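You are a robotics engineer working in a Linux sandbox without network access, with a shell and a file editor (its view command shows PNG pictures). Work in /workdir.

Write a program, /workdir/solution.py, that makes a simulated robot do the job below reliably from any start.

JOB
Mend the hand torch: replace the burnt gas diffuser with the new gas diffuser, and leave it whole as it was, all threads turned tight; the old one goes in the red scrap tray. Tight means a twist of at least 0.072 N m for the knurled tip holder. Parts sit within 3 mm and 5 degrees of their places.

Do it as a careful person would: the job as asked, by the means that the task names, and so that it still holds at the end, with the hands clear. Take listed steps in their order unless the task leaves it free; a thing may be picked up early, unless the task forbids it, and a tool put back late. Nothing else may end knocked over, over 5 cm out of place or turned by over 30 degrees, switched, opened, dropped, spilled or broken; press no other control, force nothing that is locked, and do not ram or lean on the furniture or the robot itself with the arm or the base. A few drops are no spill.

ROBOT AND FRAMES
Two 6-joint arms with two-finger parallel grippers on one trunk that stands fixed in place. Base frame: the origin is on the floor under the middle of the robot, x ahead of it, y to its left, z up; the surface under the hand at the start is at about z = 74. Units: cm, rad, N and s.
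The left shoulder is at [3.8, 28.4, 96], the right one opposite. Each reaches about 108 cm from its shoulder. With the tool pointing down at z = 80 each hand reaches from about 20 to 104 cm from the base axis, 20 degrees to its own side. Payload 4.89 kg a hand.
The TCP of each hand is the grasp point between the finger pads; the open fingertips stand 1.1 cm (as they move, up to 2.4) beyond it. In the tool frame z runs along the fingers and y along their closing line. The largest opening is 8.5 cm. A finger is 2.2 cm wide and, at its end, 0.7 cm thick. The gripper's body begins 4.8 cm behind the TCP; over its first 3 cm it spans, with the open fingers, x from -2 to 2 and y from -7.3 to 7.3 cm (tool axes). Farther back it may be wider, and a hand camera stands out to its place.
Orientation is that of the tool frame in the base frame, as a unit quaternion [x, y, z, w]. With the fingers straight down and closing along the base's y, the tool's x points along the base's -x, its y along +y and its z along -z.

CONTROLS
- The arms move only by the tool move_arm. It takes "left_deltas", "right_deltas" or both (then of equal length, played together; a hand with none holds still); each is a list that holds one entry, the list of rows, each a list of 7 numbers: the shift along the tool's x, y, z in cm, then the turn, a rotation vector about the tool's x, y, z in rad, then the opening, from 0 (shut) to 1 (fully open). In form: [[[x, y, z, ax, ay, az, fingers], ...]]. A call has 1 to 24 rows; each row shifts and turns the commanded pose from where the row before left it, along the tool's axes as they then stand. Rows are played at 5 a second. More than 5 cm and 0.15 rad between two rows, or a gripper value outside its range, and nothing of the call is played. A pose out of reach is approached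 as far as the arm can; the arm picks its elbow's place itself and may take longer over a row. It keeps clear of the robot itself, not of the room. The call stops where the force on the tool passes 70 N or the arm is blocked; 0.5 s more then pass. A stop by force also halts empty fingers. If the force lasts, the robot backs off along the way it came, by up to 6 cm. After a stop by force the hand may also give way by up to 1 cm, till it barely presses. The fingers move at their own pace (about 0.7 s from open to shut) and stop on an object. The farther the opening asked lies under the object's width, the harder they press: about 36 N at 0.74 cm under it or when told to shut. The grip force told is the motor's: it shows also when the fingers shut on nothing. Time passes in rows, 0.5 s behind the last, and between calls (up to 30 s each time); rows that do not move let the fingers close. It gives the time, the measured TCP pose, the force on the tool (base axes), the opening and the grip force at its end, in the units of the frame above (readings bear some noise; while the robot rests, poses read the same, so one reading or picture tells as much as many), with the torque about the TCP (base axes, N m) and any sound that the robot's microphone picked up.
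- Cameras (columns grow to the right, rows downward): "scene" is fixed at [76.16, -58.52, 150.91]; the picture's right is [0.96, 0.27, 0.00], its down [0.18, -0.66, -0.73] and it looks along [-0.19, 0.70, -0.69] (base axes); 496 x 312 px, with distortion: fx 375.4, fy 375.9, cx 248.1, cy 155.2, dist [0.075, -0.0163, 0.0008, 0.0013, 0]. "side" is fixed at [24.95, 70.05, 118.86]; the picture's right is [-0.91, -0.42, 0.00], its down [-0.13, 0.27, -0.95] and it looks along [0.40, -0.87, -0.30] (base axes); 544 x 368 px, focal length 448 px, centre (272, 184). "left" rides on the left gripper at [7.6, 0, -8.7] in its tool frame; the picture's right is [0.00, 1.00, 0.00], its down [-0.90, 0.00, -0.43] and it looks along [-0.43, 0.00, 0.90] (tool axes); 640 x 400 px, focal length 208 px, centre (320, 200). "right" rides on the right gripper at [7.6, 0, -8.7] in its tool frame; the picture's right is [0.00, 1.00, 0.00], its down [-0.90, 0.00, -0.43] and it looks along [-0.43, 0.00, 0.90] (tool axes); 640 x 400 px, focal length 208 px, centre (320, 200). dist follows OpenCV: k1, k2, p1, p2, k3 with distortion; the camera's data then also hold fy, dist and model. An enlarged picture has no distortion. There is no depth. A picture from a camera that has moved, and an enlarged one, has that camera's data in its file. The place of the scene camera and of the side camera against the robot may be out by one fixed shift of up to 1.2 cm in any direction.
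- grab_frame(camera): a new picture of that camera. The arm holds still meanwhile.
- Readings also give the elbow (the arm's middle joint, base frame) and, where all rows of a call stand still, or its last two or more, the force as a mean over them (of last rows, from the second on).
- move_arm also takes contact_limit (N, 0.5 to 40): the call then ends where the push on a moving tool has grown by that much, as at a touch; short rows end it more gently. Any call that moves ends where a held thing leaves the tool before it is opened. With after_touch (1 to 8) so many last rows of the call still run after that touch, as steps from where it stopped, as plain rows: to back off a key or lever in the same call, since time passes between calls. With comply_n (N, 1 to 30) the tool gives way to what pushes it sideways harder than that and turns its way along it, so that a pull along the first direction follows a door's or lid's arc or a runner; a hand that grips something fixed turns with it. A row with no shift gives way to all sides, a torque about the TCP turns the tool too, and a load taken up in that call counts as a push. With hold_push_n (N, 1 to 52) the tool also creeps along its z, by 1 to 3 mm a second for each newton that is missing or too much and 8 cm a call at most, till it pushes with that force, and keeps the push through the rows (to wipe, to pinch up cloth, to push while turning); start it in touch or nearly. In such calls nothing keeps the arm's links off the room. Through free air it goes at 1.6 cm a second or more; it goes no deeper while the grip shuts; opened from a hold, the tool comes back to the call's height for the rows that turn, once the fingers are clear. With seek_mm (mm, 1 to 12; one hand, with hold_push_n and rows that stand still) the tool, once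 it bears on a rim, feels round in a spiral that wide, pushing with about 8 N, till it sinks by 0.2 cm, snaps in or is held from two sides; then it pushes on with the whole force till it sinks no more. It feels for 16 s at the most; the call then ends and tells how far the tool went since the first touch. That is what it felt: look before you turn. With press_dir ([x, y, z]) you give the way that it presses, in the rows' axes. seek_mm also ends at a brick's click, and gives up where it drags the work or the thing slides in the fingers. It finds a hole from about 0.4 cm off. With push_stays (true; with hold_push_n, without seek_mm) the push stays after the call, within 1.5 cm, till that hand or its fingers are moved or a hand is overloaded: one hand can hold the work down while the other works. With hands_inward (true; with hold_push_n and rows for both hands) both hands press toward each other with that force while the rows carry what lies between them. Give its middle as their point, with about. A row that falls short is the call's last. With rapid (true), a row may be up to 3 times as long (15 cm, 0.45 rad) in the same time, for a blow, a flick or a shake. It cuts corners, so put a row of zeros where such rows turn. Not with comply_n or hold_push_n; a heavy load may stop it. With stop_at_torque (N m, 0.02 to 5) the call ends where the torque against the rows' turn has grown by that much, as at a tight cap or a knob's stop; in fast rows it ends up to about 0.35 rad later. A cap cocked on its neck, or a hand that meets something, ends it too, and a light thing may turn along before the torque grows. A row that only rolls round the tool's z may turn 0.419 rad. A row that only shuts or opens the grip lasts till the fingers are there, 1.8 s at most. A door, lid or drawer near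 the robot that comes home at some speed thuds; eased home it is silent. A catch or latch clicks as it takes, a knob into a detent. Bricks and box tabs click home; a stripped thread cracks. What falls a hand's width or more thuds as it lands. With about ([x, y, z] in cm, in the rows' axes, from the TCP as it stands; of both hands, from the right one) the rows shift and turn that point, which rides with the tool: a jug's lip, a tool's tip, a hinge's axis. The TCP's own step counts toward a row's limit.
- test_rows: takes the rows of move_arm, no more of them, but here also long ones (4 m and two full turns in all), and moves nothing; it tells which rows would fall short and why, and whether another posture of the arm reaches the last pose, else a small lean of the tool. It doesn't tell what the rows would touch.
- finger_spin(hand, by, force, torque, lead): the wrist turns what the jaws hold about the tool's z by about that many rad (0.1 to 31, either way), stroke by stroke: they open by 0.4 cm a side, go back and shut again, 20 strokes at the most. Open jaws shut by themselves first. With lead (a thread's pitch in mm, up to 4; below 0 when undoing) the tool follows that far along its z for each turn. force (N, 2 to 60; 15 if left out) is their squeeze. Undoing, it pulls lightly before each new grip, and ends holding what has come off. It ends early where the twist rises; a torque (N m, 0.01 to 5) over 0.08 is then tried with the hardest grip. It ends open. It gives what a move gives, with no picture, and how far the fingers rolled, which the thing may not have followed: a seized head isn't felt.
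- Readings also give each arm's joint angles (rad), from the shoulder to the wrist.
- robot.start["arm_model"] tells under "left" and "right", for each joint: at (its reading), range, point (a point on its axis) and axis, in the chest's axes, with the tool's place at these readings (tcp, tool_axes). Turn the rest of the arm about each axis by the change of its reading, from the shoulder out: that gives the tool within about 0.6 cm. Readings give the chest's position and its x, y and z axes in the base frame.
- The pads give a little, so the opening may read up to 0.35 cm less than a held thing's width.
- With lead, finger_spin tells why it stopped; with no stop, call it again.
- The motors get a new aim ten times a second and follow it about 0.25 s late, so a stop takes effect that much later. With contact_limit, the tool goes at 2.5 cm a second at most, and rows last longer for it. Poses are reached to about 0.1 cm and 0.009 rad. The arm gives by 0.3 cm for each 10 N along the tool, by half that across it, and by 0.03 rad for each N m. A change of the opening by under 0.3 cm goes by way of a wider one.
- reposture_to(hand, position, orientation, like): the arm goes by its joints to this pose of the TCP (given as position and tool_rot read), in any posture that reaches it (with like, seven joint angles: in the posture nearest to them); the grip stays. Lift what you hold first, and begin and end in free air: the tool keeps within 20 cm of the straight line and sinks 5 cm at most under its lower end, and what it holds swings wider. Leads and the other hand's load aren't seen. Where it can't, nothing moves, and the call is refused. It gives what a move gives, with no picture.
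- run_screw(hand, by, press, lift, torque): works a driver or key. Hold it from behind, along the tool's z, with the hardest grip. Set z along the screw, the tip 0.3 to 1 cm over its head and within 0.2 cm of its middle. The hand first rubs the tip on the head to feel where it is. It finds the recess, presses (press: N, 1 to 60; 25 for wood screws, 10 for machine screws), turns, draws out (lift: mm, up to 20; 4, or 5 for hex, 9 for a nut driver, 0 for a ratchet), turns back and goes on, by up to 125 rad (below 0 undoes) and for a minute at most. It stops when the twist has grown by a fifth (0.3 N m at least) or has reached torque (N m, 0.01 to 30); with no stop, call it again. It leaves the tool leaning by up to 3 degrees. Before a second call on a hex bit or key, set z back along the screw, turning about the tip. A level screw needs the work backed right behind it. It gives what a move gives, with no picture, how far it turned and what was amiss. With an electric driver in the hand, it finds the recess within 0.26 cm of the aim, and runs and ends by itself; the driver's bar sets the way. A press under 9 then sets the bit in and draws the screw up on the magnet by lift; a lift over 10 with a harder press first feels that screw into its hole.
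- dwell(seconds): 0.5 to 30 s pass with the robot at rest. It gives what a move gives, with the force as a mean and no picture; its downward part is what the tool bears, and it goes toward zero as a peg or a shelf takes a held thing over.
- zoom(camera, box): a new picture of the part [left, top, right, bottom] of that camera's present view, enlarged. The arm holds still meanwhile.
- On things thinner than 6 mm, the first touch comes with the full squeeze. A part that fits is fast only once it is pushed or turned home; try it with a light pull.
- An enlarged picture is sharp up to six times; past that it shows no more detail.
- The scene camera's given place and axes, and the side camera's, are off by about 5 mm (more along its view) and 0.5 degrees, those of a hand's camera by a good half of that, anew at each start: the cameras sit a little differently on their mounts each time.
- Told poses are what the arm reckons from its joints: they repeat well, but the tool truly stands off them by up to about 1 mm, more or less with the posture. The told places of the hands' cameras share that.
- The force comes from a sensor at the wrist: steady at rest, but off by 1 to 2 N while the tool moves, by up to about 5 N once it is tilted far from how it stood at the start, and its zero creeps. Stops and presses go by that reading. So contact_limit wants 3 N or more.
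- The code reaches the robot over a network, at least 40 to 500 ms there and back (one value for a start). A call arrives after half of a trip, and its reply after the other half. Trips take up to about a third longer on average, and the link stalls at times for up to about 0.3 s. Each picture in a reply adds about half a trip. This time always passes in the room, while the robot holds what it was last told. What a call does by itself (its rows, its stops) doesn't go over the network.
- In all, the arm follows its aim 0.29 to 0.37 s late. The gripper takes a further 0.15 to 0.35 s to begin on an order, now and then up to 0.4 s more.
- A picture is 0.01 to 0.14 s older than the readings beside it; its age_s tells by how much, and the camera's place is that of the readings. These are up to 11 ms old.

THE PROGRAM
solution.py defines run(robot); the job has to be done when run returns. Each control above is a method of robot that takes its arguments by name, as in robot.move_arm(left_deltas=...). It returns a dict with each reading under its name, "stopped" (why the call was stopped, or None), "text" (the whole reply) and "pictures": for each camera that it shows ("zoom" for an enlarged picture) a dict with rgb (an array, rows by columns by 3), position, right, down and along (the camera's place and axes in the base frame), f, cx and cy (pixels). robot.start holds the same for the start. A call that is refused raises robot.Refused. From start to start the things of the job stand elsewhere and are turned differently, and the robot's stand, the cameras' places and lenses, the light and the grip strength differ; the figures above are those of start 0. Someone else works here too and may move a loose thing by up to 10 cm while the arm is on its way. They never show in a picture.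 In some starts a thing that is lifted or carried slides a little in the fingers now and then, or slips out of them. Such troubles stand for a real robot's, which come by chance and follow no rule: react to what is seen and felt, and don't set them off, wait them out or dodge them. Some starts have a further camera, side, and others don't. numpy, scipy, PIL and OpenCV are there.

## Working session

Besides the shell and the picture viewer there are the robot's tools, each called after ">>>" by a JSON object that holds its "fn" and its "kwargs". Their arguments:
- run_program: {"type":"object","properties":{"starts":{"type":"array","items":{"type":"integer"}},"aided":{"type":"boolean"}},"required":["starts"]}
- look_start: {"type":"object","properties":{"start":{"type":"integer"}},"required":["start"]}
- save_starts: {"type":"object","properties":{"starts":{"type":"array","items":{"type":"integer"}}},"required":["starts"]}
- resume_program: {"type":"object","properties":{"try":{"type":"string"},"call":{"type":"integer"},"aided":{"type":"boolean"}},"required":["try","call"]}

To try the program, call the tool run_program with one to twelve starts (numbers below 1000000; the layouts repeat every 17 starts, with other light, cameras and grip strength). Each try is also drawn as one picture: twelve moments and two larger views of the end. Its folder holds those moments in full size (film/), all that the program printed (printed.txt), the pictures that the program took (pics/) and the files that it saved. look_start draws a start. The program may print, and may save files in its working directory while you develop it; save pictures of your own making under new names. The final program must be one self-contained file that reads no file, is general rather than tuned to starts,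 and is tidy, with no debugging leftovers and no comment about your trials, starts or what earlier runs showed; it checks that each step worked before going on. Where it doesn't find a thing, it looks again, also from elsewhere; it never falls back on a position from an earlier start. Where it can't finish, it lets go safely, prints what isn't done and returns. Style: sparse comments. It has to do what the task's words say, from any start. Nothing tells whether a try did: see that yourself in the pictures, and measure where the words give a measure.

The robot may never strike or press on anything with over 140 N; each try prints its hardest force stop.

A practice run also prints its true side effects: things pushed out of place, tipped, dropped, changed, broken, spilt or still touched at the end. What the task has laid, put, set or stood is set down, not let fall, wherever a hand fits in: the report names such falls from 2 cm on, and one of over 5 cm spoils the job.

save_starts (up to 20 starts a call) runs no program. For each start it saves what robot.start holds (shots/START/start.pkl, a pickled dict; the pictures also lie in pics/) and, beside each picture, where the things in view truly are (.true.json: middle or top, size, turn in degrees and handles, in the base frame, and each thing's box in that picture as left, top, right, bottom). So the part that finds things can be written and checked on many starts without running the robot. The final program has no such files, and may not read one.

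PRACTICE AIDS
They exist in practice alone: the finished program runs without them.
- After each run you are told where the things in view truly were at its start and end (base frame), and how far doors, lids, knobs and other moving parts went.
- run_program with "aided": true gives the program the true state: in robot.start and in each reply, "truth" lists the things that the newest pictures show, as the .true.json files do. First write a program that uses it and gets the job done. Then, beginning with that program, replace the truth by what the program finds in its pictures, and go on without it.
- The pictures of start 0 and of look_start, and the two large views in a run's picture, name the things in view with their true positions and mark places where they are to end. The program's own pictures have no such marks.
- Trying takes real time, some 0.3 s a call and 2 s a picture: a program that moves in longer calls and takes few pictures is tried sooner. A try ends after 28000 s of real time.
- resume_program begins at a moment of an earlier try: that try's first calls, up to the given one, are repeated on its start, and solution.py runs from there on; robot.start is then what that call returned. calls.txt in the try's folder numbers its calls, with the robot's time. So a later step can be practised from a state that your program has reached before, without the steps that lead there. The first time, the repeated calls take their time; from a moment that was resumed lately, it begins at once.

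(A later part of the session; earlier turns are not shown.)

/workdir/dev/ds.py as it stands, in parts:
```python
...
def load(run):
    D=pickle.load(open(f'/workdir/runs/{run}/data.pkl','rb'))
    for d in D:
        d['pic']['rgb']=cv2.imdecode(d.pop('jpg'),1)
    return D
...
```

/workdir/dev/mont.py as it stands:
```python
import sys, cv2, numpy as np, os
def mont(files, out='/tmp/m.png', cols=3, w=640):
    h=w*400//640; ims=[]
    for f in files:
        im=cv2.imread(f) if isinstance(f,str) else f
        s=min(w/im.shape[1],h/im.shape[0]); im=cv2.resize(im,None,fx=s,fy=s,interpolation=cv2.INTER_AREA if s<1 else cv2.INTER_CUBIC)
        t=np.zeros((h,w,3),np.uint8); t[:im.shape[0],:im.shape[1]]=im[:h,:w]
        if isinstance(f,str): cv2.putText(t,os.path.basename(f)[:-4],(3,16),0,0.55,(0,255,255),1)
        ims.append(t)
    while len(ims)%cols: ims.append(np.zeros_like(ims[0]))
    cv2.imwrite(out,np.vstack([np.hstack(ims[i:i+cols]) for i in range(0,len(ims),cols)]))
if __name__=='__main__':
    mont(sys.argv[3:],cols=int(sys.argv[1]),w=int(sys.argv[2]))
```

```bash
cd /workdir; ls; ls dev runs; cat dev/p1_vision.py
```

```text
dev
pics
runs
shots
solution.py
start0
dev:
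c1.py
ds.py
e1.py
e2.py
e3.py
e4.py
e5.py
e6.py
e7.py
e8.py
ex_base.py
mont.py
p1_vision.py
p1b.py
p1c.py
p2_hand_model.py
t_cal.py
t_col.py
t_dims.py
t_geo.py
t_hand.py
t_rest.py
tri.py
vis.py

runs:
002_start0
003_start0
004_start0
005_start0
006_start0
007_start0
008_start0
009_start0
010_start1
010_start3
011_start0
012_start0
"""Replace the gas diffuser of a hand torch. Lengths are in cm, in the base frame."""
from dataclasses import dataclass

import cv2
import numpy as np
from scipy.ndimage import map_coordinates
from scipy.optimize import least_squares
from scipy.spatial.transform import Rotation

UP = np.array([0.0, 0.0, 1.0])


def unit(v):
    return v / np.linalg.norm(v, axis=-1, keepdims=True)


def turn(rotvec):
    return Rotation.from_rotvec(rotvec).as_matrix()


def heading(angle):
    return np.array([np.cos(angle), np.sin(angle), 0.0])


def frame_along(axis):
    x = unit(np.cross(np.eye(3)[np.argmin(np.abs(axis))], axis))
    return np.column_stack([x, np.cross(axis, x), axis])


# ---------------------------------------------------------------- turned parts

@dataclass(eq=False)
class Shape:
    """A turned part: outer profile and visible rims, as (height, radius)."""
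    name: str
    profile: list
    rims: list
    colour: str

    @property
    def length(self):
        return self.profile[-1][0]

    @property
    def radius(self):
        return max(r for _, r in self.profile)

    def radius_at(self, h):
        return np.interp(h, *zip(*self.profile))

    def outline(self, eye):
        """Edge points and their tangents seen from eye, in the part's own frame."""
        points, tangents = [], []
        for h, r in self.rims:
            a = np.linspace(0, 2 * np.pi, int(14 + 26 * r), endpoint=False)
            points.append(np.column_stack([r * np.cos(a), r * np.sin(a), h + 0 * a]))
            tangents.append(np.column_stack([-np.sin(a), np.cos(a), 0 * a]))
        reach, bearing = np.hypot(eye[0], eye[1]) + 1e-9, np.arctan2(eye[1], eye[0])
        for (h0, r0), (h1, r1) in zip(self.profile, self.profile[1:]):
            slope = (r1 - r0) / max(h1 - h0, 1e-6)
            graze = (r0 + slope * (eye[2] - h0)) / reach
            count = int((h1 - h0) / 0.2)
            if count and abs(graze) < 1:
                h = h0 + (np.arange(count) + 0.5) / count * (h1 - h0)
                for side in (-1, 1):
                    out = heading(bearing + side * np.arccos(graze))
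                    points.append(np.outer(r0 + slope * (h - h0), out) + np.outer(h, UP))
                    tangents.append(np.tile(unit(slope * out + UP), (count, 1)))
        points, tangents = np.vstack(points), np.vstack(tangents)
        steps = np.geomspace(0.08, 8, 16)[:, None, None]
        rays = points + steps * unit(eye - points)
        h, r = rays[..., 2], np.hypot(rays[..., 0], rays[..., 1])
        hidden = (h > 0.01) & (h < self.length - 0.01) & (r < self.radius_at(h) - 0.02)
        seen = ~hidden.any(axis=0)
        return points[seen], tangents[seen]


@dataclass
class Pose:
    """The middle of a part's foot and the direction from there to its top."""
    foot: np.ndarray
    axis: np.ndarray

    def at(self, h):
        return self.foot + h * self.axis


SHROUD = Shape("gas shroud", [(0, 1.4), (5.6, 1.4), (8, 1.15)],
               [(0, 1.4), (0, 1.1), (8, 1.15), (8, 0.88)], "steel")
HOLDER = Shape("tip holder", [(0, 0.75), (0.1, 0.8), (1.5, 0.8), (2.0, 0.42), (2.0, 0.3), (3.7, 0.3), (4.2, 0.18)],
               [(0, 0.75), (1.5, 0.8), (2.0, 0.3), (4.2, 0.18)], "brass")
NEW = Shape("new gas diffuser", [(0, 0.98), (2, 0.98)], [(0, 0.98), (0, 0.46), (2, 0.98), (2, 0.46)], "white")
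BURNT = Shape("burnt gas diffuser", NEW.profile, NEW.rims, "brown")


# ---------------------------------------------------------------- pictures

class View:
    """A picture with its camera; mount is the hand camera's offset from its told place."""

    def __init__(self, picture, mount=np.zeros(6), gain=1.0):
        self.rgb = np.asarray(picture["rgb"], np.float32) * np.float32(gain)
        self.f = picture["f"]
        self.centre = np.array([picture["cx"], picture["cy"]]) - 0.5
        axes = np.column_stack([picture[k] for k in ("right", "down", "along")])
        self.told = np.array(picture["position"], float), Rotation.from_matrix(axes).as_matrix()
        self.set_mount(mount)

    def set_mount(self, mount):
        position, axes = self.told
        self.eye, self.axes = position + axes @ mount[:3], axes @ turn(mount[3:])

    def project(self, points):
        local = (points - self.eye) @ self.axes
        return self.centre + self.f * local[..., :2] / np.maximum(local[..., 2:], 1e-3)

    def on_level(self, pixels, z):
        flat = (np.asarray(pixels, float) - self.centre) / self.f
        rays = np.concatenate([flat, np.ones_like(flat[..., :1])], axis=-1) @ self.axes.T
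        return self.eye + rays * (z - self.eye[2]) / np.minimum(rays[..., 2:], -1e-3)

    def px_per_cm(self, point):
        return self.f / max((point - self.eye) @ self.axes[:, 2], 1.0)

    def shows(self, pixels, margin=2):
        size = np.array(self.rgb.shape[1::-1])
        return ((pixels > margin) & (pixels < size - 1 - margin)).all(axis=-1)

    def outline(self, shape, pose):
        """The part's edge points in its own frame, their pixels and the normals there."""
        frame = frame_along(pose.axis)
        local, tangents = shape.outline((self.eye - pose.foot) @ frame)
        points = pose.foot + local @ frame.T
        pixels = self.project(points)
        along = unit(self.project(points + 0.01 * tangents @ frame.T) - pixels + 1e-9)
        return points, pixels, along[:, ::-1] * [1, -1]

    def edge_offsets(self, pixels, normals, reach):
        """Distance along each normal to the best edge nearby, and that edge's contrast."""
        span = int(np.ceil(reach)) + 3
        steps = np.arange(-span, span + 1.0)
        across = normals[:, ::-1] * [1, -1]
        grid = (pixels[:, None, None] + steps[:, None, None] * normals[:, None, None]
                + np.array([-2.0, -1, 0, 1, 2])[:, None] * across[:, None, None]).astype(np.float32)
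        flat = grid.reshape(len(pixels), -1, 2)
        lines = cv2.remap(np.sqrt(self.rgb + 10), flat[..., 0], flat[..., 1], cv2.INTER_LINEAR,
                          borderMode=cv2.BORDER_REPLICATE).reshape(*grid.shape[:3], 3).mean(axis=2)
        slope = np.linalg.norm(2 * (lines[:, 3:-1] - lines[:, 1:-3]) + lines[:, 4:] - lines[:, :-4], axis=-1) / 6
        steps, mid = steps[3:-3], slope[:, 1:-1]
        peaks = (mid >= slope[:, :-2]) & (mid >= slope[:, 2:])
        best = np.argmax(peaks * mid / (mid + 1.0) * np.exp(-(steps / reach) ** 2), axis=1)
        rows = np.arange(len(pixels))
        before, peak, after = (slope[rows, best + k] for k in range(3))
        fine = 0.5 * (before - after) / np.minimum(before - 2 * peak + after, -1e-6)
        return steps[best] + np.clip(fine, -0.5, 0.5), peak * peaks[rows, best]


def find_edges(view, shape, pose, reach_cm):
    """Model points with the edges found for them: pixels, normals, weights, cm per pixel."""
    points, pixels, normals = view.outline(shape, pose)
    inside = view.shows(pixels)
    points, pixels, normals = points[inside], pixels[inside], normals[inside]
    scale = view.px_per_cm(pose.at(shape.length / 2))
    if not len(points):
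        return points, pixels, normals, np.zeros(0), scale
    offsets, contrast = view.edge_offsets(pixels, normals, max(reach_cm * scale, 2.0))
    weights = contrast ** 2 / (contrast ** 2 + 0.25 ** 2)
    return points, pixels + offsets[:, None] * normals, normals, weights, scale


def edge_support(views, shape, pose):
    """The share of the part's outline that lies on an edge of the pictures."""
    shares = []
    for view in views:
        points, pixels, normals, weights, scale = find_edges(view, shape, pose, 0.08)
        miss = ((view.project(points) - pixels) * normals).sum(axis=1) / max(0.05 * scale, 1.2)
        shares.append(np.sum(weights * np.exp(-miss ** 2)) / max(len(view.outline(shape, pose)[0]), 1))
    return float(np.mean(shares))


def fit_edges(views, shape, model, spread, reaches=(0.3, 0.2, 0.12, 0.08, 0.06)):
    """Fit the parameters of model(parameters) -> Pose; spread is their prior deviation."""
    spread = np.asarray(spread, float)
    x = np.zeros(len(spread))
    for reach in reaches:
        pose = model(x * spread)
        found = [find_edges(view, shape, pose, reach) for view in views]
        frame = frame_along(pose.axis)

        def residuals(trial):
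            moved = model(trial * spread)
            swing = turn(np.cross(pose.axis, moved.axis))
            misses = []
            for view, (points, pixels, normals, weights, scale) in zip(views, found):
                shown = view.project(moved.foot + (points - pose.foot) @ swing.T)
                miss = ((shown - pixels) * normals).sum(axis=1) / scale / (reach / 3)
                misses.append(np.sqrt(weights * np.log1p(miss ** 2)) * np.sign(miss))
            return np.concatenate(misses + [trial])

        x = least_squares(residuals, x, max_nfev=8, diff_step=None).x
    return model(x * spread), x * spread
```

```bash
cd /workdir; cat dev/p1b.py dev/p1c.py dev/p2_hand_model.py; cat dev/ex_base.py; cat dev/ds.py
```

```text
MOUTH_RADIUS = 0.785


def mouth_rim(view, guess):
    """Pixels on the rim of the shroud's dark mouth, or None."""
    grey = cv2.GaussianBlur(view.rgb.mean(axis=2), (0, 0), 1.2)
    scale = view.px_per_cm(guess)
    best_error, rim = 0.04, None
    for level in np.geomspace(25, 130, 14):
        for contour in cv2.findContours((grey < level).astype(np.uint8), cv2.RETR_LIST, cv2.CHAIN_APPROX_NONE)[0]:
            pixels = contour[:, 0].astype(float)
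            if not 3 * scale < len(pixels) < 12 * scale:
                continue
            flat = view.on_level(pixels, guess[2])[:, :2]
            centre, size, _ = cv2.fitEllipse(flat.astype(np.float32))
            radii = np.linalg.norm(flat - centre, axis=1)
            error = radii.std() + 0.1 * abs(radii.mean() - MOUTH_RADIUS)
            hole = cv2.contourArea(contour, oriented=True) > 0
            if error < best_error and not hole and np.linalg.norm(centre - guess[:2]) < 3:
                best_error, rim = error, pixels
    if rim is None:
        return None
    normals = unit(np.roll(rim, 5, axis=0) - np.roll(rim, -5, axis=0))[:, ::-1] * [1, -1]
    pick = np.linspace(0, len(rim) - 1, 40).astype(int)
    return rim[pick] + view.edge_offsets(rim[pick], normals[pick], 3.0)[0][:, None] * normals[pick]


def solve_mount(sights, guess):
    """The mouth's place and the camera's mount from (view, rim) pairs, and the misfit left."""
    def misses(x):
        found = []
        for view, rim in sights:
            view.set_mount(x[4:])
            flat = view.on_level(rim, x[2])[:, :2]
            found.append(np.linalg.norm(flat - x[:2], axis=1) - x[3])
        return np.concatenate(found)

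    spread = np.array([0.3, 0.3, 0.3, 0.005, 0.005, 0.005])
    start = np.concatenate([guess, [MOUTH_RADIUS], np.zeros(6)])
    x = least_squares(lambda x: np.concatenate([misses(x) / 0.06, x[4:] / spread]), start,
                      loss="soft_l1", x_scale=np.concatenate([np.full(4, 0.3), spread])).x
    return x[:4], x[4:], float(np.sqrt(np.mean(misses(x) ** 2)))


def match_outline(view, shape, poses, reach_cm, keep=4):
    """Slide each trial pose over the picture; the best ones, moved on their level."""
    middle = poses[0].at(shape.length / 2)
    shrink = min(1.0, 12 / view.px_per_cm(middle))
    small = cv2.resize(np.sqrt(view.rgb + 10), None, fx=shrink, fy=shrink, interpolation=cv2.INTER_AREA)
    small = cv2.GaussianBlur(small, (0, 0), 1.0)
    gy, gx = np.gradient(small, axis=(0, 1))
    xx, yy, xy = (cv2.GaussianBlur(g.sum(axis=2), (0, 0), 0.8) for g in (gx * gx, gy * gy, gx * gy))
    slide = int(reach_cm * view.px_per_cm(middle) * shrink) + 1
    grain = np.pad((xx - yy + 2j * xy) / (xx + yy + 0.06), 2 * slide)
    windows = np.lib.stride_tricks.sliding_window_view(grain, (2 * slide + 1, 2 * slide + 1))
    found = []
    for pose in poses:
        _, pixels, normals = view.outline(shape, pose)
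        cells = np.round((pixels + 0.5) * shrink - 0.5).astype(int) + slide
        inside = ((cells >= 0) & (cells < windows.shape[1::-1])).all(axis=1)
        phase = (normals[inside, 0] - 1j * normals[inside, 1]) ** 2
        score = np.tensordot(phase, windows[cells[inside, 1], cells[inside, 0]], 1).real / len(cells)
        row, column = np.unravel_index(np.argmax(score), score.shape)
        middle = pose.at(shape.length / 2)
        moved = view.on_level(view.project(middle) + (np.array([column, row]) - slide) / shrink, middle[2])
        found.append((score[row, column], Pose(pose.foot + moved - middle, pose.axis)))
    return [pose for _, pose in sorted(found, key=lambda item: -item[0])[:keep]]


def resting_poses(shape, spot):
    """The ways in which a part may stand or lie on the point spot."""
    poses = [Pose(spot, UP)]
    if shape is SHROUD:
        poses.append(Pose(spot + shape.length * UP, -UP))
    count = {SHROUD: 60, HOLDER: 40}.get(shape, 24)
    for angle in np.arange(count) * 2 * np.pi / count:
        axis = heading(angle)
        poses.append(Pose(spot + shape.radius * UP - shape.length / 2 * axis, axis))
    return poses


def refine_resting(views, shape, pose, lean=0.12):
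    middle, frame = pose.at(shape.length / 2), frame_along(pose.axis)

    def model(x):
        axis = turn(frame[:, :2] @ x[3:]) @ pose.axis
        return Pose(middle + x[:3] - shape.length / 2 * axis, axis)

    return fit_edges(views, shape, model, [0.5, 0.5, 0.4, lean, lean])[0]


def hand_balls(opening):
    """The gripper, its camera and the wrist as balls (x, y, z, radius) in the tool frame."""
    half, tip = opening / 2, fingertip(opening)
    balls = [(x, side * (half + 0.38), tip - back, 0.4)
             for side in (-1, 1) for x in (-0.7, 0, 0.7) for back in (0.45, 1.1, 1.8, 2.5, 3.2)]
    knuckle = np.array([5.0 + 0.16 * opening, -6.6 - 0.1 * opening])
    root = np.array([half + 1.2, tip - 4.3])
    for share in np.linspace(0, 1, 6):
        y, z = root + share * (knuckle - root)
        balls += [(x, side * y, z, 0.95) for side in (-1, 1) for x in (-0.5, 0.5)]
        y, z = root - [0.5, 0] + share * (np.array([1.3, -7.5]) - root)
        balls += [(x, side * y, z, 0.7) for side in (-1, 1) for x in (-1.3, 1.3)]
    balls += [(0, side * 4.5, -8.3, 1.6) for side in (-1, 1)]
    balls += [(0, 0, z, 3.9) for z in (-9.0, -11, -13, -15)] + [(0, 0, z, 4.3) for z in (-17.5, -20)]
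    balls += [(8.3, y, -10.0, 2.6) for y in (-0.8, 0.8)] + [(5.5, 0, -12.0, 1.8)]
    return np.array(balls)


def fingertip(opening):
    """How far the fingertips stand beyond the TCP."""
    return float(np.interp(opening, [0, 2, 4, 6, 8.5], [2.4, 2.38, 2.2, 1.85, 1.1]))
import numpy as np, cv2, pickle
from scipy.spatial.transform import Rotation as Rot
np.set_printoptions(precision=3, suppress=True, linewidth=200)
DOWN = np.diag([-1., 1., -1.])
def rz(a): return Rot.from_rotvec([0,0,a]).as_matrix()
def down(yaw=0., pitch=0.): return rz(yaw) @ DOWN @ Rot.from_rotvec([0,pitch,0]).as_matrix()
def project(c, P):
    d = np.asarray(P, float) - c['position']
    z = d @ np.array(c['along'])
    return np.stack([c['cx'] + c['f']*(d@np.array(c['right']))/z, c['cy'] + c['f']*(d@np.array(c['down']))/z], -1)
class Arm:
    def __init__(s, robot, side):
        s.r=robot; s.side=side; s.last=robot.start
        s.g=min(1., s.last[side+'_opening']/8.5)
        if s.last[side+'_grasp_force']>5: s.g=0.
        s.cp,s.cR=s.p,s.R
    def get(s,k): return np.array(s.last[s.side+'_'+k])
    @property
    def p(s): return s.get('position')
    @property
    def R(s): return Rot.from_quat(s.get('tool_rot')).as_matrix()
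    def show(s, tag=''):
        extra=[l for l in s.last['text'].split('\n') if not l.startswith(('left_','right_','chest','time_s','truth','right joints','left joints'))]
        print(tag, 't',s.last['time_s'],'p',s.p,'e',s.p-s.cp,'rv',Rot.from_matrix(s.R@DOWN.T).as_rotvec(),'F',s.get('ft_force'),'M',s.get('moment'),'o',s.get('opening'),'g',s.get('grasp_force'),(s.last['stopped'] or '')[:90], [e[:150] for e in extra if not e.startswith('stopped')])
    def rows(s, rows, **kw):
        s.last=s.r.move_arm(**{s.side+'_deltas':[[[float(v) for v in r] for r in rows]]}, **kw)
        s.g=rows[-1][6]
        for r in rows:
            s.cp=s.cp+s.cR@r[:3]; s.cR=s.cR@Rot.from_rotvec(r[3:6]).as_matrix()
        if s.last['stopped'] or 'hold_push_n' in kw or 'comply_n' in kw: s.cp,s.cR=s.p,s.R
        return s.last
    def go(s, p=None, R=None, g=None, step=3.0, turn=0.14, still=0, **kw):
        p=s.cp if p is None else np.array(p,float); R=s.cR if R is None else R; g=s.g if g is None else g
        p0,R0=s.cp,s.cR
        rv=Rot.from_matrix(R0.T@R).as_rotvec()
        n=int(max(1,np.ceil(np.linalg.norm(p-p0)/step),np.ceil(np.linalg.norm(rv)/turn)))
        rows=[]
        for i in range(n):
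            Ri=R0@Rot.from_rotvec(rv*i/n).as_matrix()
            rows.append([*(Ri.T@(p-p0)/n),*(rv/n),g])
        rows+= [[0]*6+[g]]*still
        for i in range(0,len(rows),24):
            s.rows(rows[i:i+24],**kw)
            if s.last['stopped']: break
        return s.last
    def grip(s,g,n=1): return s.rows([[0]*6+[g]]*n)
    def dwell(s,t=0.5):
        s.last=s.r.dwell(seconds=t)
    def cam(s):
        R=s.R
        return dict(position=s.p+R@[7.65,0,-8.68],right=R@[0,1,0],down=R@[-.9025,0,-.4307],along=R@[-.4307,0,.9025],f=208.4,cx=320,cy=200)
    def zoom(s,P,w=160):
        u,v=project(s.cam(),P); h=w*400/640
        l=int(np.clip(u-w/2,0,640-w)); t=int(np.clip(v-h/2,0,400-h))
        return s.r.zoom(camera=s.side,box=[l,t,l+int(w),t+int(h)])
def truth(rep):
    return {t['name']:t for t in rep.get('truth',[])}

def tshow(rep,*names):
    for t in rep.get('truth',[]):
        if any(n in t['name'] for n in names): print('   ',t['name'],t.get('centre'),t.get('yaw'),t.get('tilt'),t.get('foot_top_z'))
def yaw_of(a):
    j=a.get('joint angles'); g=(j[0]-j[6]) if a.side=='right' else (j[6]-j[0])
    R=a.cR; y=np.arctan2(-R[0,1],R[1,1])
    return y+2*np.pi*np.round((g-y)/2/np.pi)
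def roll_to(a,yaw):
    d=yaw-yaw_of(a); n=int(np.ceil(abs(d)/0.4))
    if n: a.rows([[0,0,0,0,0,-d/n,a.g]]*n)
def sidez(robot,P,w=60,cam='side'):
    c=robot.start['pictures'].get(cam) or SIDE
    u,v=project(c,P); return robot.zoom(camera=cam,box=[int(u-w*.74),int(v-w/2),int(u+w*.74),int(v+w/2)])
SIDE={"position": np.array([24.95, 70.05, 118.86]), "right": [-0.907, -0.4212, 0.0], "down": [-0.1259, 0.2711, -0.9543], "along": [0.4019, -0.8655, -0.2989], "f": 448.4, "cx": 272.0, "cy": 184.0}
import pickle, cv2, numpy as np, glob
np.set_printoptions(precision=3, suppress=True, linewidth=200)
from mont import mont
def load(run):
    D=pickle.load(open(f'/workdir/runs/{run}/data.pkl','rb'))
    for d in D:
        d['pic']['rgb']=cv2.imdecode(d.pop('jpg'),1)
    return D
def bgr(d): return np.ascontiguousarray(d['pic']['rgb'][:,:,::-1])
def lab(im,t):
    im=im.copy(); cv2.putText(im,t,(3,24),0,0.9,(0,255,255),2); return im
```

```bash
cd /workdir; cat dev/c1.py; cat dev/t_cal.py dev/t_rest.py; cat dev/mont.py; ls shots shots/0 shots/0/pics; cat shots/0/pics/*right.true.json | head -c 3000
```

```text
def run(robot):
    import zlib
    D=[]; TR={}
    rng=np.random.default_rng(int(abs(robot.start['right_position'][0])*100+abs(robot.start['left_position'][1])*1e4))
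    def keep(tag,r,**kw):
        pic=list(r['pictures'].values())[0]
        TR.update(truth(r))
        D.append(dict(tag=tag,pic={k:v for k,v in pic.items() if k!='rgb'},jpg=cv2.imencode('.png',pic['rgb'])[1],p=a.p,R=a.R,o=float(a.get('opening')),truth=dict(TR),seen=list(truth(r)),**kw))
    def allt():
        for c in ('scene','left'): TR.update(truth(robot.grab_frame(camera=c)))
    def mv(p,yaw=0.,pitch=0.,**kw):
        if abs(yaw-yaw_of(a))>1: roll_to(a,yaw)
        a.go(p,down(yaw,pitch),**kw)
        if a.last['stopped'] or np.linalg.norm(a.p-p)>0.4: a.show('!! %s'%np.array(p)); a.cp,a.cR=a.p,a.R
    def full(tag): keep(tag,robot.grab_frame(camera='right'))
    def zm(tag,P,span,**kw):
        d=np.linalg.norm(a.cam()['position']-P); keep(tag,a.zoom(P,max(107,min(400,int(span*1.6*208/d)))),**kw)
    a=Arm(robot,'right'); b=Arm(robot,'left')
    TR.update(truth(robot.start))
    S=np.array(TR['gas shroud']['centre']); x,y=S[:2]; top=np.array([x,y,93.2])
    b.go([48,45,118])
    try:
        mv([x-6,y-10,110]); full('survey0')
        mv([x-2,y+4,106]); full('survey0')
        for yaw,pitch,off in [(0,0,(0,0,12)),(0,0,(0,0,5)),(0,0,(4,6,6)),(0,0,(4,-6,6)),(0,.45,None),(0,-.45,None),(-1.57,0,(0,0,5)),(0,0,(0,0,5)),(1.57,0,(0,0,5)),(3.1,0,(0,0,5)),(1.57,0,(0,0,10))]:
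            p=top+off if off else top-5.5*down(yaw,pitch)[:,2]
            mv(p,yaw,pitch,still=1); zm('cal',top-[0,0,1.5],7)
        def spot():
            return np.array([x-rng.uniform(0,16),y-rng.uniform(-3,22),0])
        def drop(name):
            p=spot(); 
            if np.hypot(p[0]-x,p[1]-y)<7: p[1]-=8
            mv([x,y,101]); mv(p+[0,0,101],rng.uniform(-1,1),rng.uniform(-.6,.6)); zm('hand',a.p+a.R[:,2]*1.5,8 if 'shroud' in name else 5,part=name)
            a.go(p+[0,0,rng.uniform(86,94)]); a.grip(0.7); a.go(p+[0,0,101]); mv(p+[0,0,101])
        mv([x,y,98]); mv([x,y,90.5],g=0.6); a.grip(0); mv([x,y,101],step=1); zm('hand',a.p+a.R[:,2]*.5,9,part='gas shroud'); full('handfull')
        drop('gas shroud')
        mv([x,y,101]); mv([x,y,97],still=1); zm('torch',top-[0,0,3.5],7,state=3)
        mv([x,y,91.4],g=0.4); a.grip(0)
        for k in range(3):
            a.last=robot.finger_spin(hand='right',by=-31,force=20,lead=-1.25); a.show('spin')
            if a.last['stopped']: break
        a.cp,a.cR=a.p,a.R; a.g=0
        a.go([x,y,96],step=1); mv([x,y,96]); zm('hand',a.p+a.R[:,2]*.5,5,part='knurled tip holder')
        drop('knurled tip holder')
        mv([x,y,101]); mv([x,y,94],still=1); zm('torch',top-[0,0,5],6,state=2)
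        mv([x,y,89.5],g=0.45); a.grip(0); mv([x,y,95],step=1); zm('hand',a.p+a.R[:,2]*1.5,5,part='burnt gas diffuser')
        drop('burnt gas diffuser')
        mv([x,y,101],g=1); mv([x,y,94],still=1); zm('torch',top-[0,0,5],6,state=1)
        mv([x-1.5,y,93],0,0.8,still=1); zm('torch',top-[0,0,6],7,state=1); mv([x,y,101])
        names=['gas shroud','knurled tip holder','burnt gas diffuser','new gas diffuser']
        for p in ([x-6,y-10,110],[x-2,y+4,106],[x+2,y-22,106]):
            mv(p,still=1); full('survey')
            for n in names:
                if n in TR and TR[n]['centre'][2]>70: zm('rest',np.array(TR[n]['centre']),13 if 'shroud' in n else 8,part=n)
        for n in names: print(n,TR.get(n))
    finally:
        pickle.dump(D,open('data.pkl','wb'))
import sys
from ds import *
from vis import *
def draw(v,shape,pose,im=None):
    im=np.ascontiguousarray(np.clip(v.rgb,0,255).astype(np.uint8)[:,:,::-1]) if im is None else im
    for p in v.outline(shape,pose)[1]:
        if abs(p).max()<5000: cv2.circle(im,tuple(np.round(p*16).astype(int)),20,(255,0,255),-1,cv2.LINE_AA,4)
    return im
def cal(D,idx=None,show=False):
    C=[d for d in D if d['tag']=='cal']
    if idx: C=[C[i] for i in idx]
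    V=[View(d['pic']) for d in C]
    S=np.array(C[0]['truth']['gas shroud']['centre'])+[0,0,4]
    s=[(v,mouth_rim(v,S)) for v in V]; s=[q for q in s if q[1] is not None]
    c,m,e=solve_mount(s,S)
    if show:
        print(len(s),c[:3]-S,c[3].round(3),m[:3],m[3:]*1000,round(e,4))
        if not idx:
          for v,r in s:
            q=v.on_level(r,c[2])[:,:2]-c[:2]; k=np.linalg.lstsq(np.c_[unit(q),np.ones(len(q))],np.linalg.norm(q,axis=1)-c[3],rcond=None)[0]; print('    ',k)
    return c,m
if __name__=='__main__':
  for run in sys.argv[1:]:
    D=load(run)
    cal(D,None,True)
    cal(D,[0,2,3,4,5,6,8],True)
    cal(D,[0,2,3,4,5,9],True)
    cal(D,[0,2,3,6,8],True)
from t_cal import *
import time
SH={'gas shroud':SHROUD,'knurled tip holder':HOLDER,'burnt gas diffuser':BURNT,'new gas diffuser':NEW}
def unwrap(v,shape,pose,k=80):
    hs=np.arange(-0.5,shape.length+.5,1/k); rs=np.arange(-1.7,1.7,1/k)
    H,Rr=np.meshgrid(hs,rs); fr=frame_along(pose.axis); e=(v.eye-pose.foot)@fr
    b=np.arctan2(e[1],e[0]); ph=b+np.sign(Rr)*np.arccos(np.clip(abs(Rr)/np.hypot(e[0],e[1]),0,1))
    P=pose.foot+np.stack([abs(Rr)*np.cos(ph),abs(Rr)*np.sin(ph),H],-1)@fr.T
    px=v.project(P).astype(np.float32)
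    im=cv2.remap(np.clip(v.rgb,0,255).astype(np.uint8)[:,:,::-1].copy(),px[...,0],px[...,1],cv2.INTER_CUBIC)
    for h in np.arange(0,shape.length+.01,0.5): cv2.line(im,(int((h+.5)*k),0),(int((h+.5)*k),12),(0,255,255),1)
    for s in (-1,1):
        cv2.polylines(im,[np.array([[(h+.5)*k*16,(1.7+s*r)*k*16] for h,r in shape.profile]).astype(np.int32)],False,(255,0,255),1,cv2.LINE_AA,4)
    return im
if __name__=='__main__':
  ims=[];un=[]
  rng=np.random.default_rng(0)
  for run in sys.argv[1:]:
    D=load(run); c,m=cal(D)
    for n,sh in SH.items():
        T=[d for d in D if d['tag']=='rest' and d['part']==n]
        t=T[-1]['truth'][n]; C=np.array(t['centre'])
        V=[View(d['pic'],m) for d in T]; V=[v for v in V if v.shows(v.project(C),20)]
        if not V: continue
        ps=[]
        for v in V:
            t0=time.time()
            cands=match_outline(v,sh,resting_poses(sh,np.array([*(C[:2]+rng.uniform(-1,1,2)),74.])),2.0)
            t1=time.time()
            fits=[refine_resting([v],sh,p) for p in cands]; sc=[edge_support([v],sh,p) for p in fits]
            p=fits[np.argmax(sc)]; ps.append((max(sc),p))
            print(run,n[:8],np.round(sc,2),p.at(sh.length/2)-C,p.axis,round(t1-t0,2),round(time.time()-t1,2))
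        p=refine_resting(V,sh,max(ps,key=lambda q:q[0])[1]); print('  joint',p.at(sh.length/2)-C,p.axis,round(np.degrees(np.arccos(p.axis[2]))),t['tilt'],[round(edge_support([v],sh,p),2) for v in V])
        un.append(unwrap(V[-1],sh,p,80 if sh is SHROUD else 120))
  mont(un,cols=3,w=660)
import sys, cv2, numpy as np, os
def mont(files, out='/tmp/m.png', cols=3, w=640):
    h=w*400//640; ims=[]
    for f in files:
        im=cv2.imread(f) if isinstance(f,str) else f
        s=min(w/im.shape[1],h/im.shape[0]); im=cv2.resize(im,None,fx=s,fy=s,interpolation=cv2.INTER_AREA if s<1 else cv2.INTER_CUBIC)
        t=np.zeros((h,w,3),np.uint8); t[:im.shape[0],:im.shape[1]]=im[:h,:w]
        if isinstance(f,str): cv2.putText(t,os.path.basename(f)[:-4],(3,16),0,0.55,(0,255,255),1)
        ims.append(t)
    while len(ims)%cols: ims.append(np.zeros_like(ims[0]))
    cv2.imwrite(out,np.vstack([np.hstack(ims[i:i+cols]) for i in range(0,len(ims),cols)]))
if __name__=='__main__':
    mont(sys.argv[3:],cols=int(sys.argv[1]),w=int(sys.argv[2]))
shots:
0
1
10
11
12
13
14
15
16
2
3
4
5
6
7
8
9

shots/0:
pics
start.pkl

shots/0/pics:
000_left.json
000_left.png
000_left.true.json
000_right.json
000_right.png
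000_right.true.json
000_scene.json
000_scene.png
000_scene.true.json
000_side.json
000_side.png
000_side.true.json
{"time_s": 0.0, "things": [{"name": "new gas diffuser", "centre": [63.3, -9.5, 75.0], "size": [2.0, 2.0, 2.0], "yaw": -172.0, "tilt": 0, "foot_top_z": [74.0, 76.0], "box": [367, 176, 376, 185]}, {"name": "gas shroud", "centre": [65.5, 0.0, 89.2], "size": [2.8, 2.8, 8.0], "yaw": -90.0, "tilt": 0, "foot_top_z": [85.2, 93.2], "box": [414, 199, 443, 227]}, {"name": "red scrap tray", "top": [53.7, 12.0, 74.4], "size": [11.4, 8.4], "yaw": -90.0}, {"name": "scrap tray", "centre": [53.7, 12.0, 75.2], "size": [12.0, 9.0, 2.5], "yaw": -90.0, "tilt": 0, "foot_top_z": [74.0, 76.5], "box": [431, 126, 492, 164]}]}
```

View /workdir/start0/pics/000_scene.png

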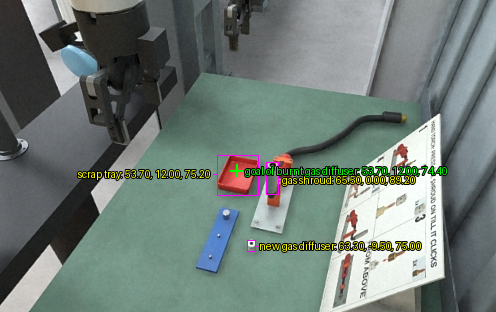

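View /workdir/start0/pics/000_right.png

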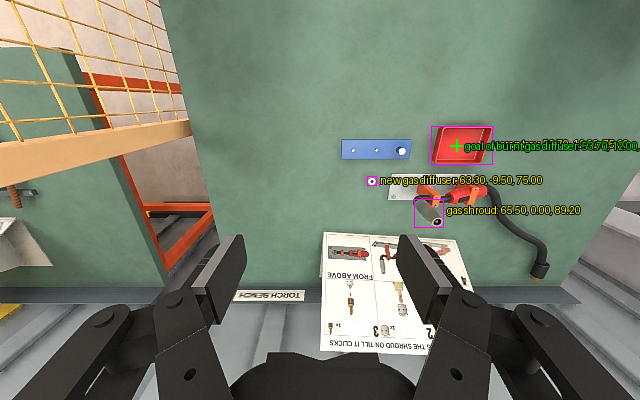

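```bash
cd /workdir; python3 - <<'E'
import cv2,numpy as np,json,sys
sys.path.insert(0,'dev')
from mont import mont
ims=[]
for i in range(17):
    im=cv2.imread(f'shots/{i}/pics/000_right.png'); im=im[40:300,224:640].copy(); cv2.putText(im,str(i),(3,24),0,0.9,(0,255,255),2); ims.append(im)
    T={}
    for c in ('scene','left','right','side'):
        try:
            for t in json.load(open(f'shots/{i}/pics/000_{c}.true.json'))['things']: T[t['name']]=t
        except FileNotFoundError: pass
    print(i,T['gas shroud']['centre'],T['new gas diffuser']['centre'],T['new gas diffuser']['tilt'],T['new gas diffuser']['yaw'],T['scrap tray']['centre'],T['scrap tray']['yaw'],[k for k in T])
mont(ims,cols=4,w=480)
E
```

```text
0 [65.5, 0.0, 89.2] [63.3, -9.5, 75.0] 0 -172.0 [53.7, 12.0, 75.2] -90.0 ['new gas diffuser', 'gas shroud', 'red scrap tray', 'scrap tray']Traceback (most recent call last):
  File "<stdin>", line 12, in <module>
KeyError: 'scrap tray'
```

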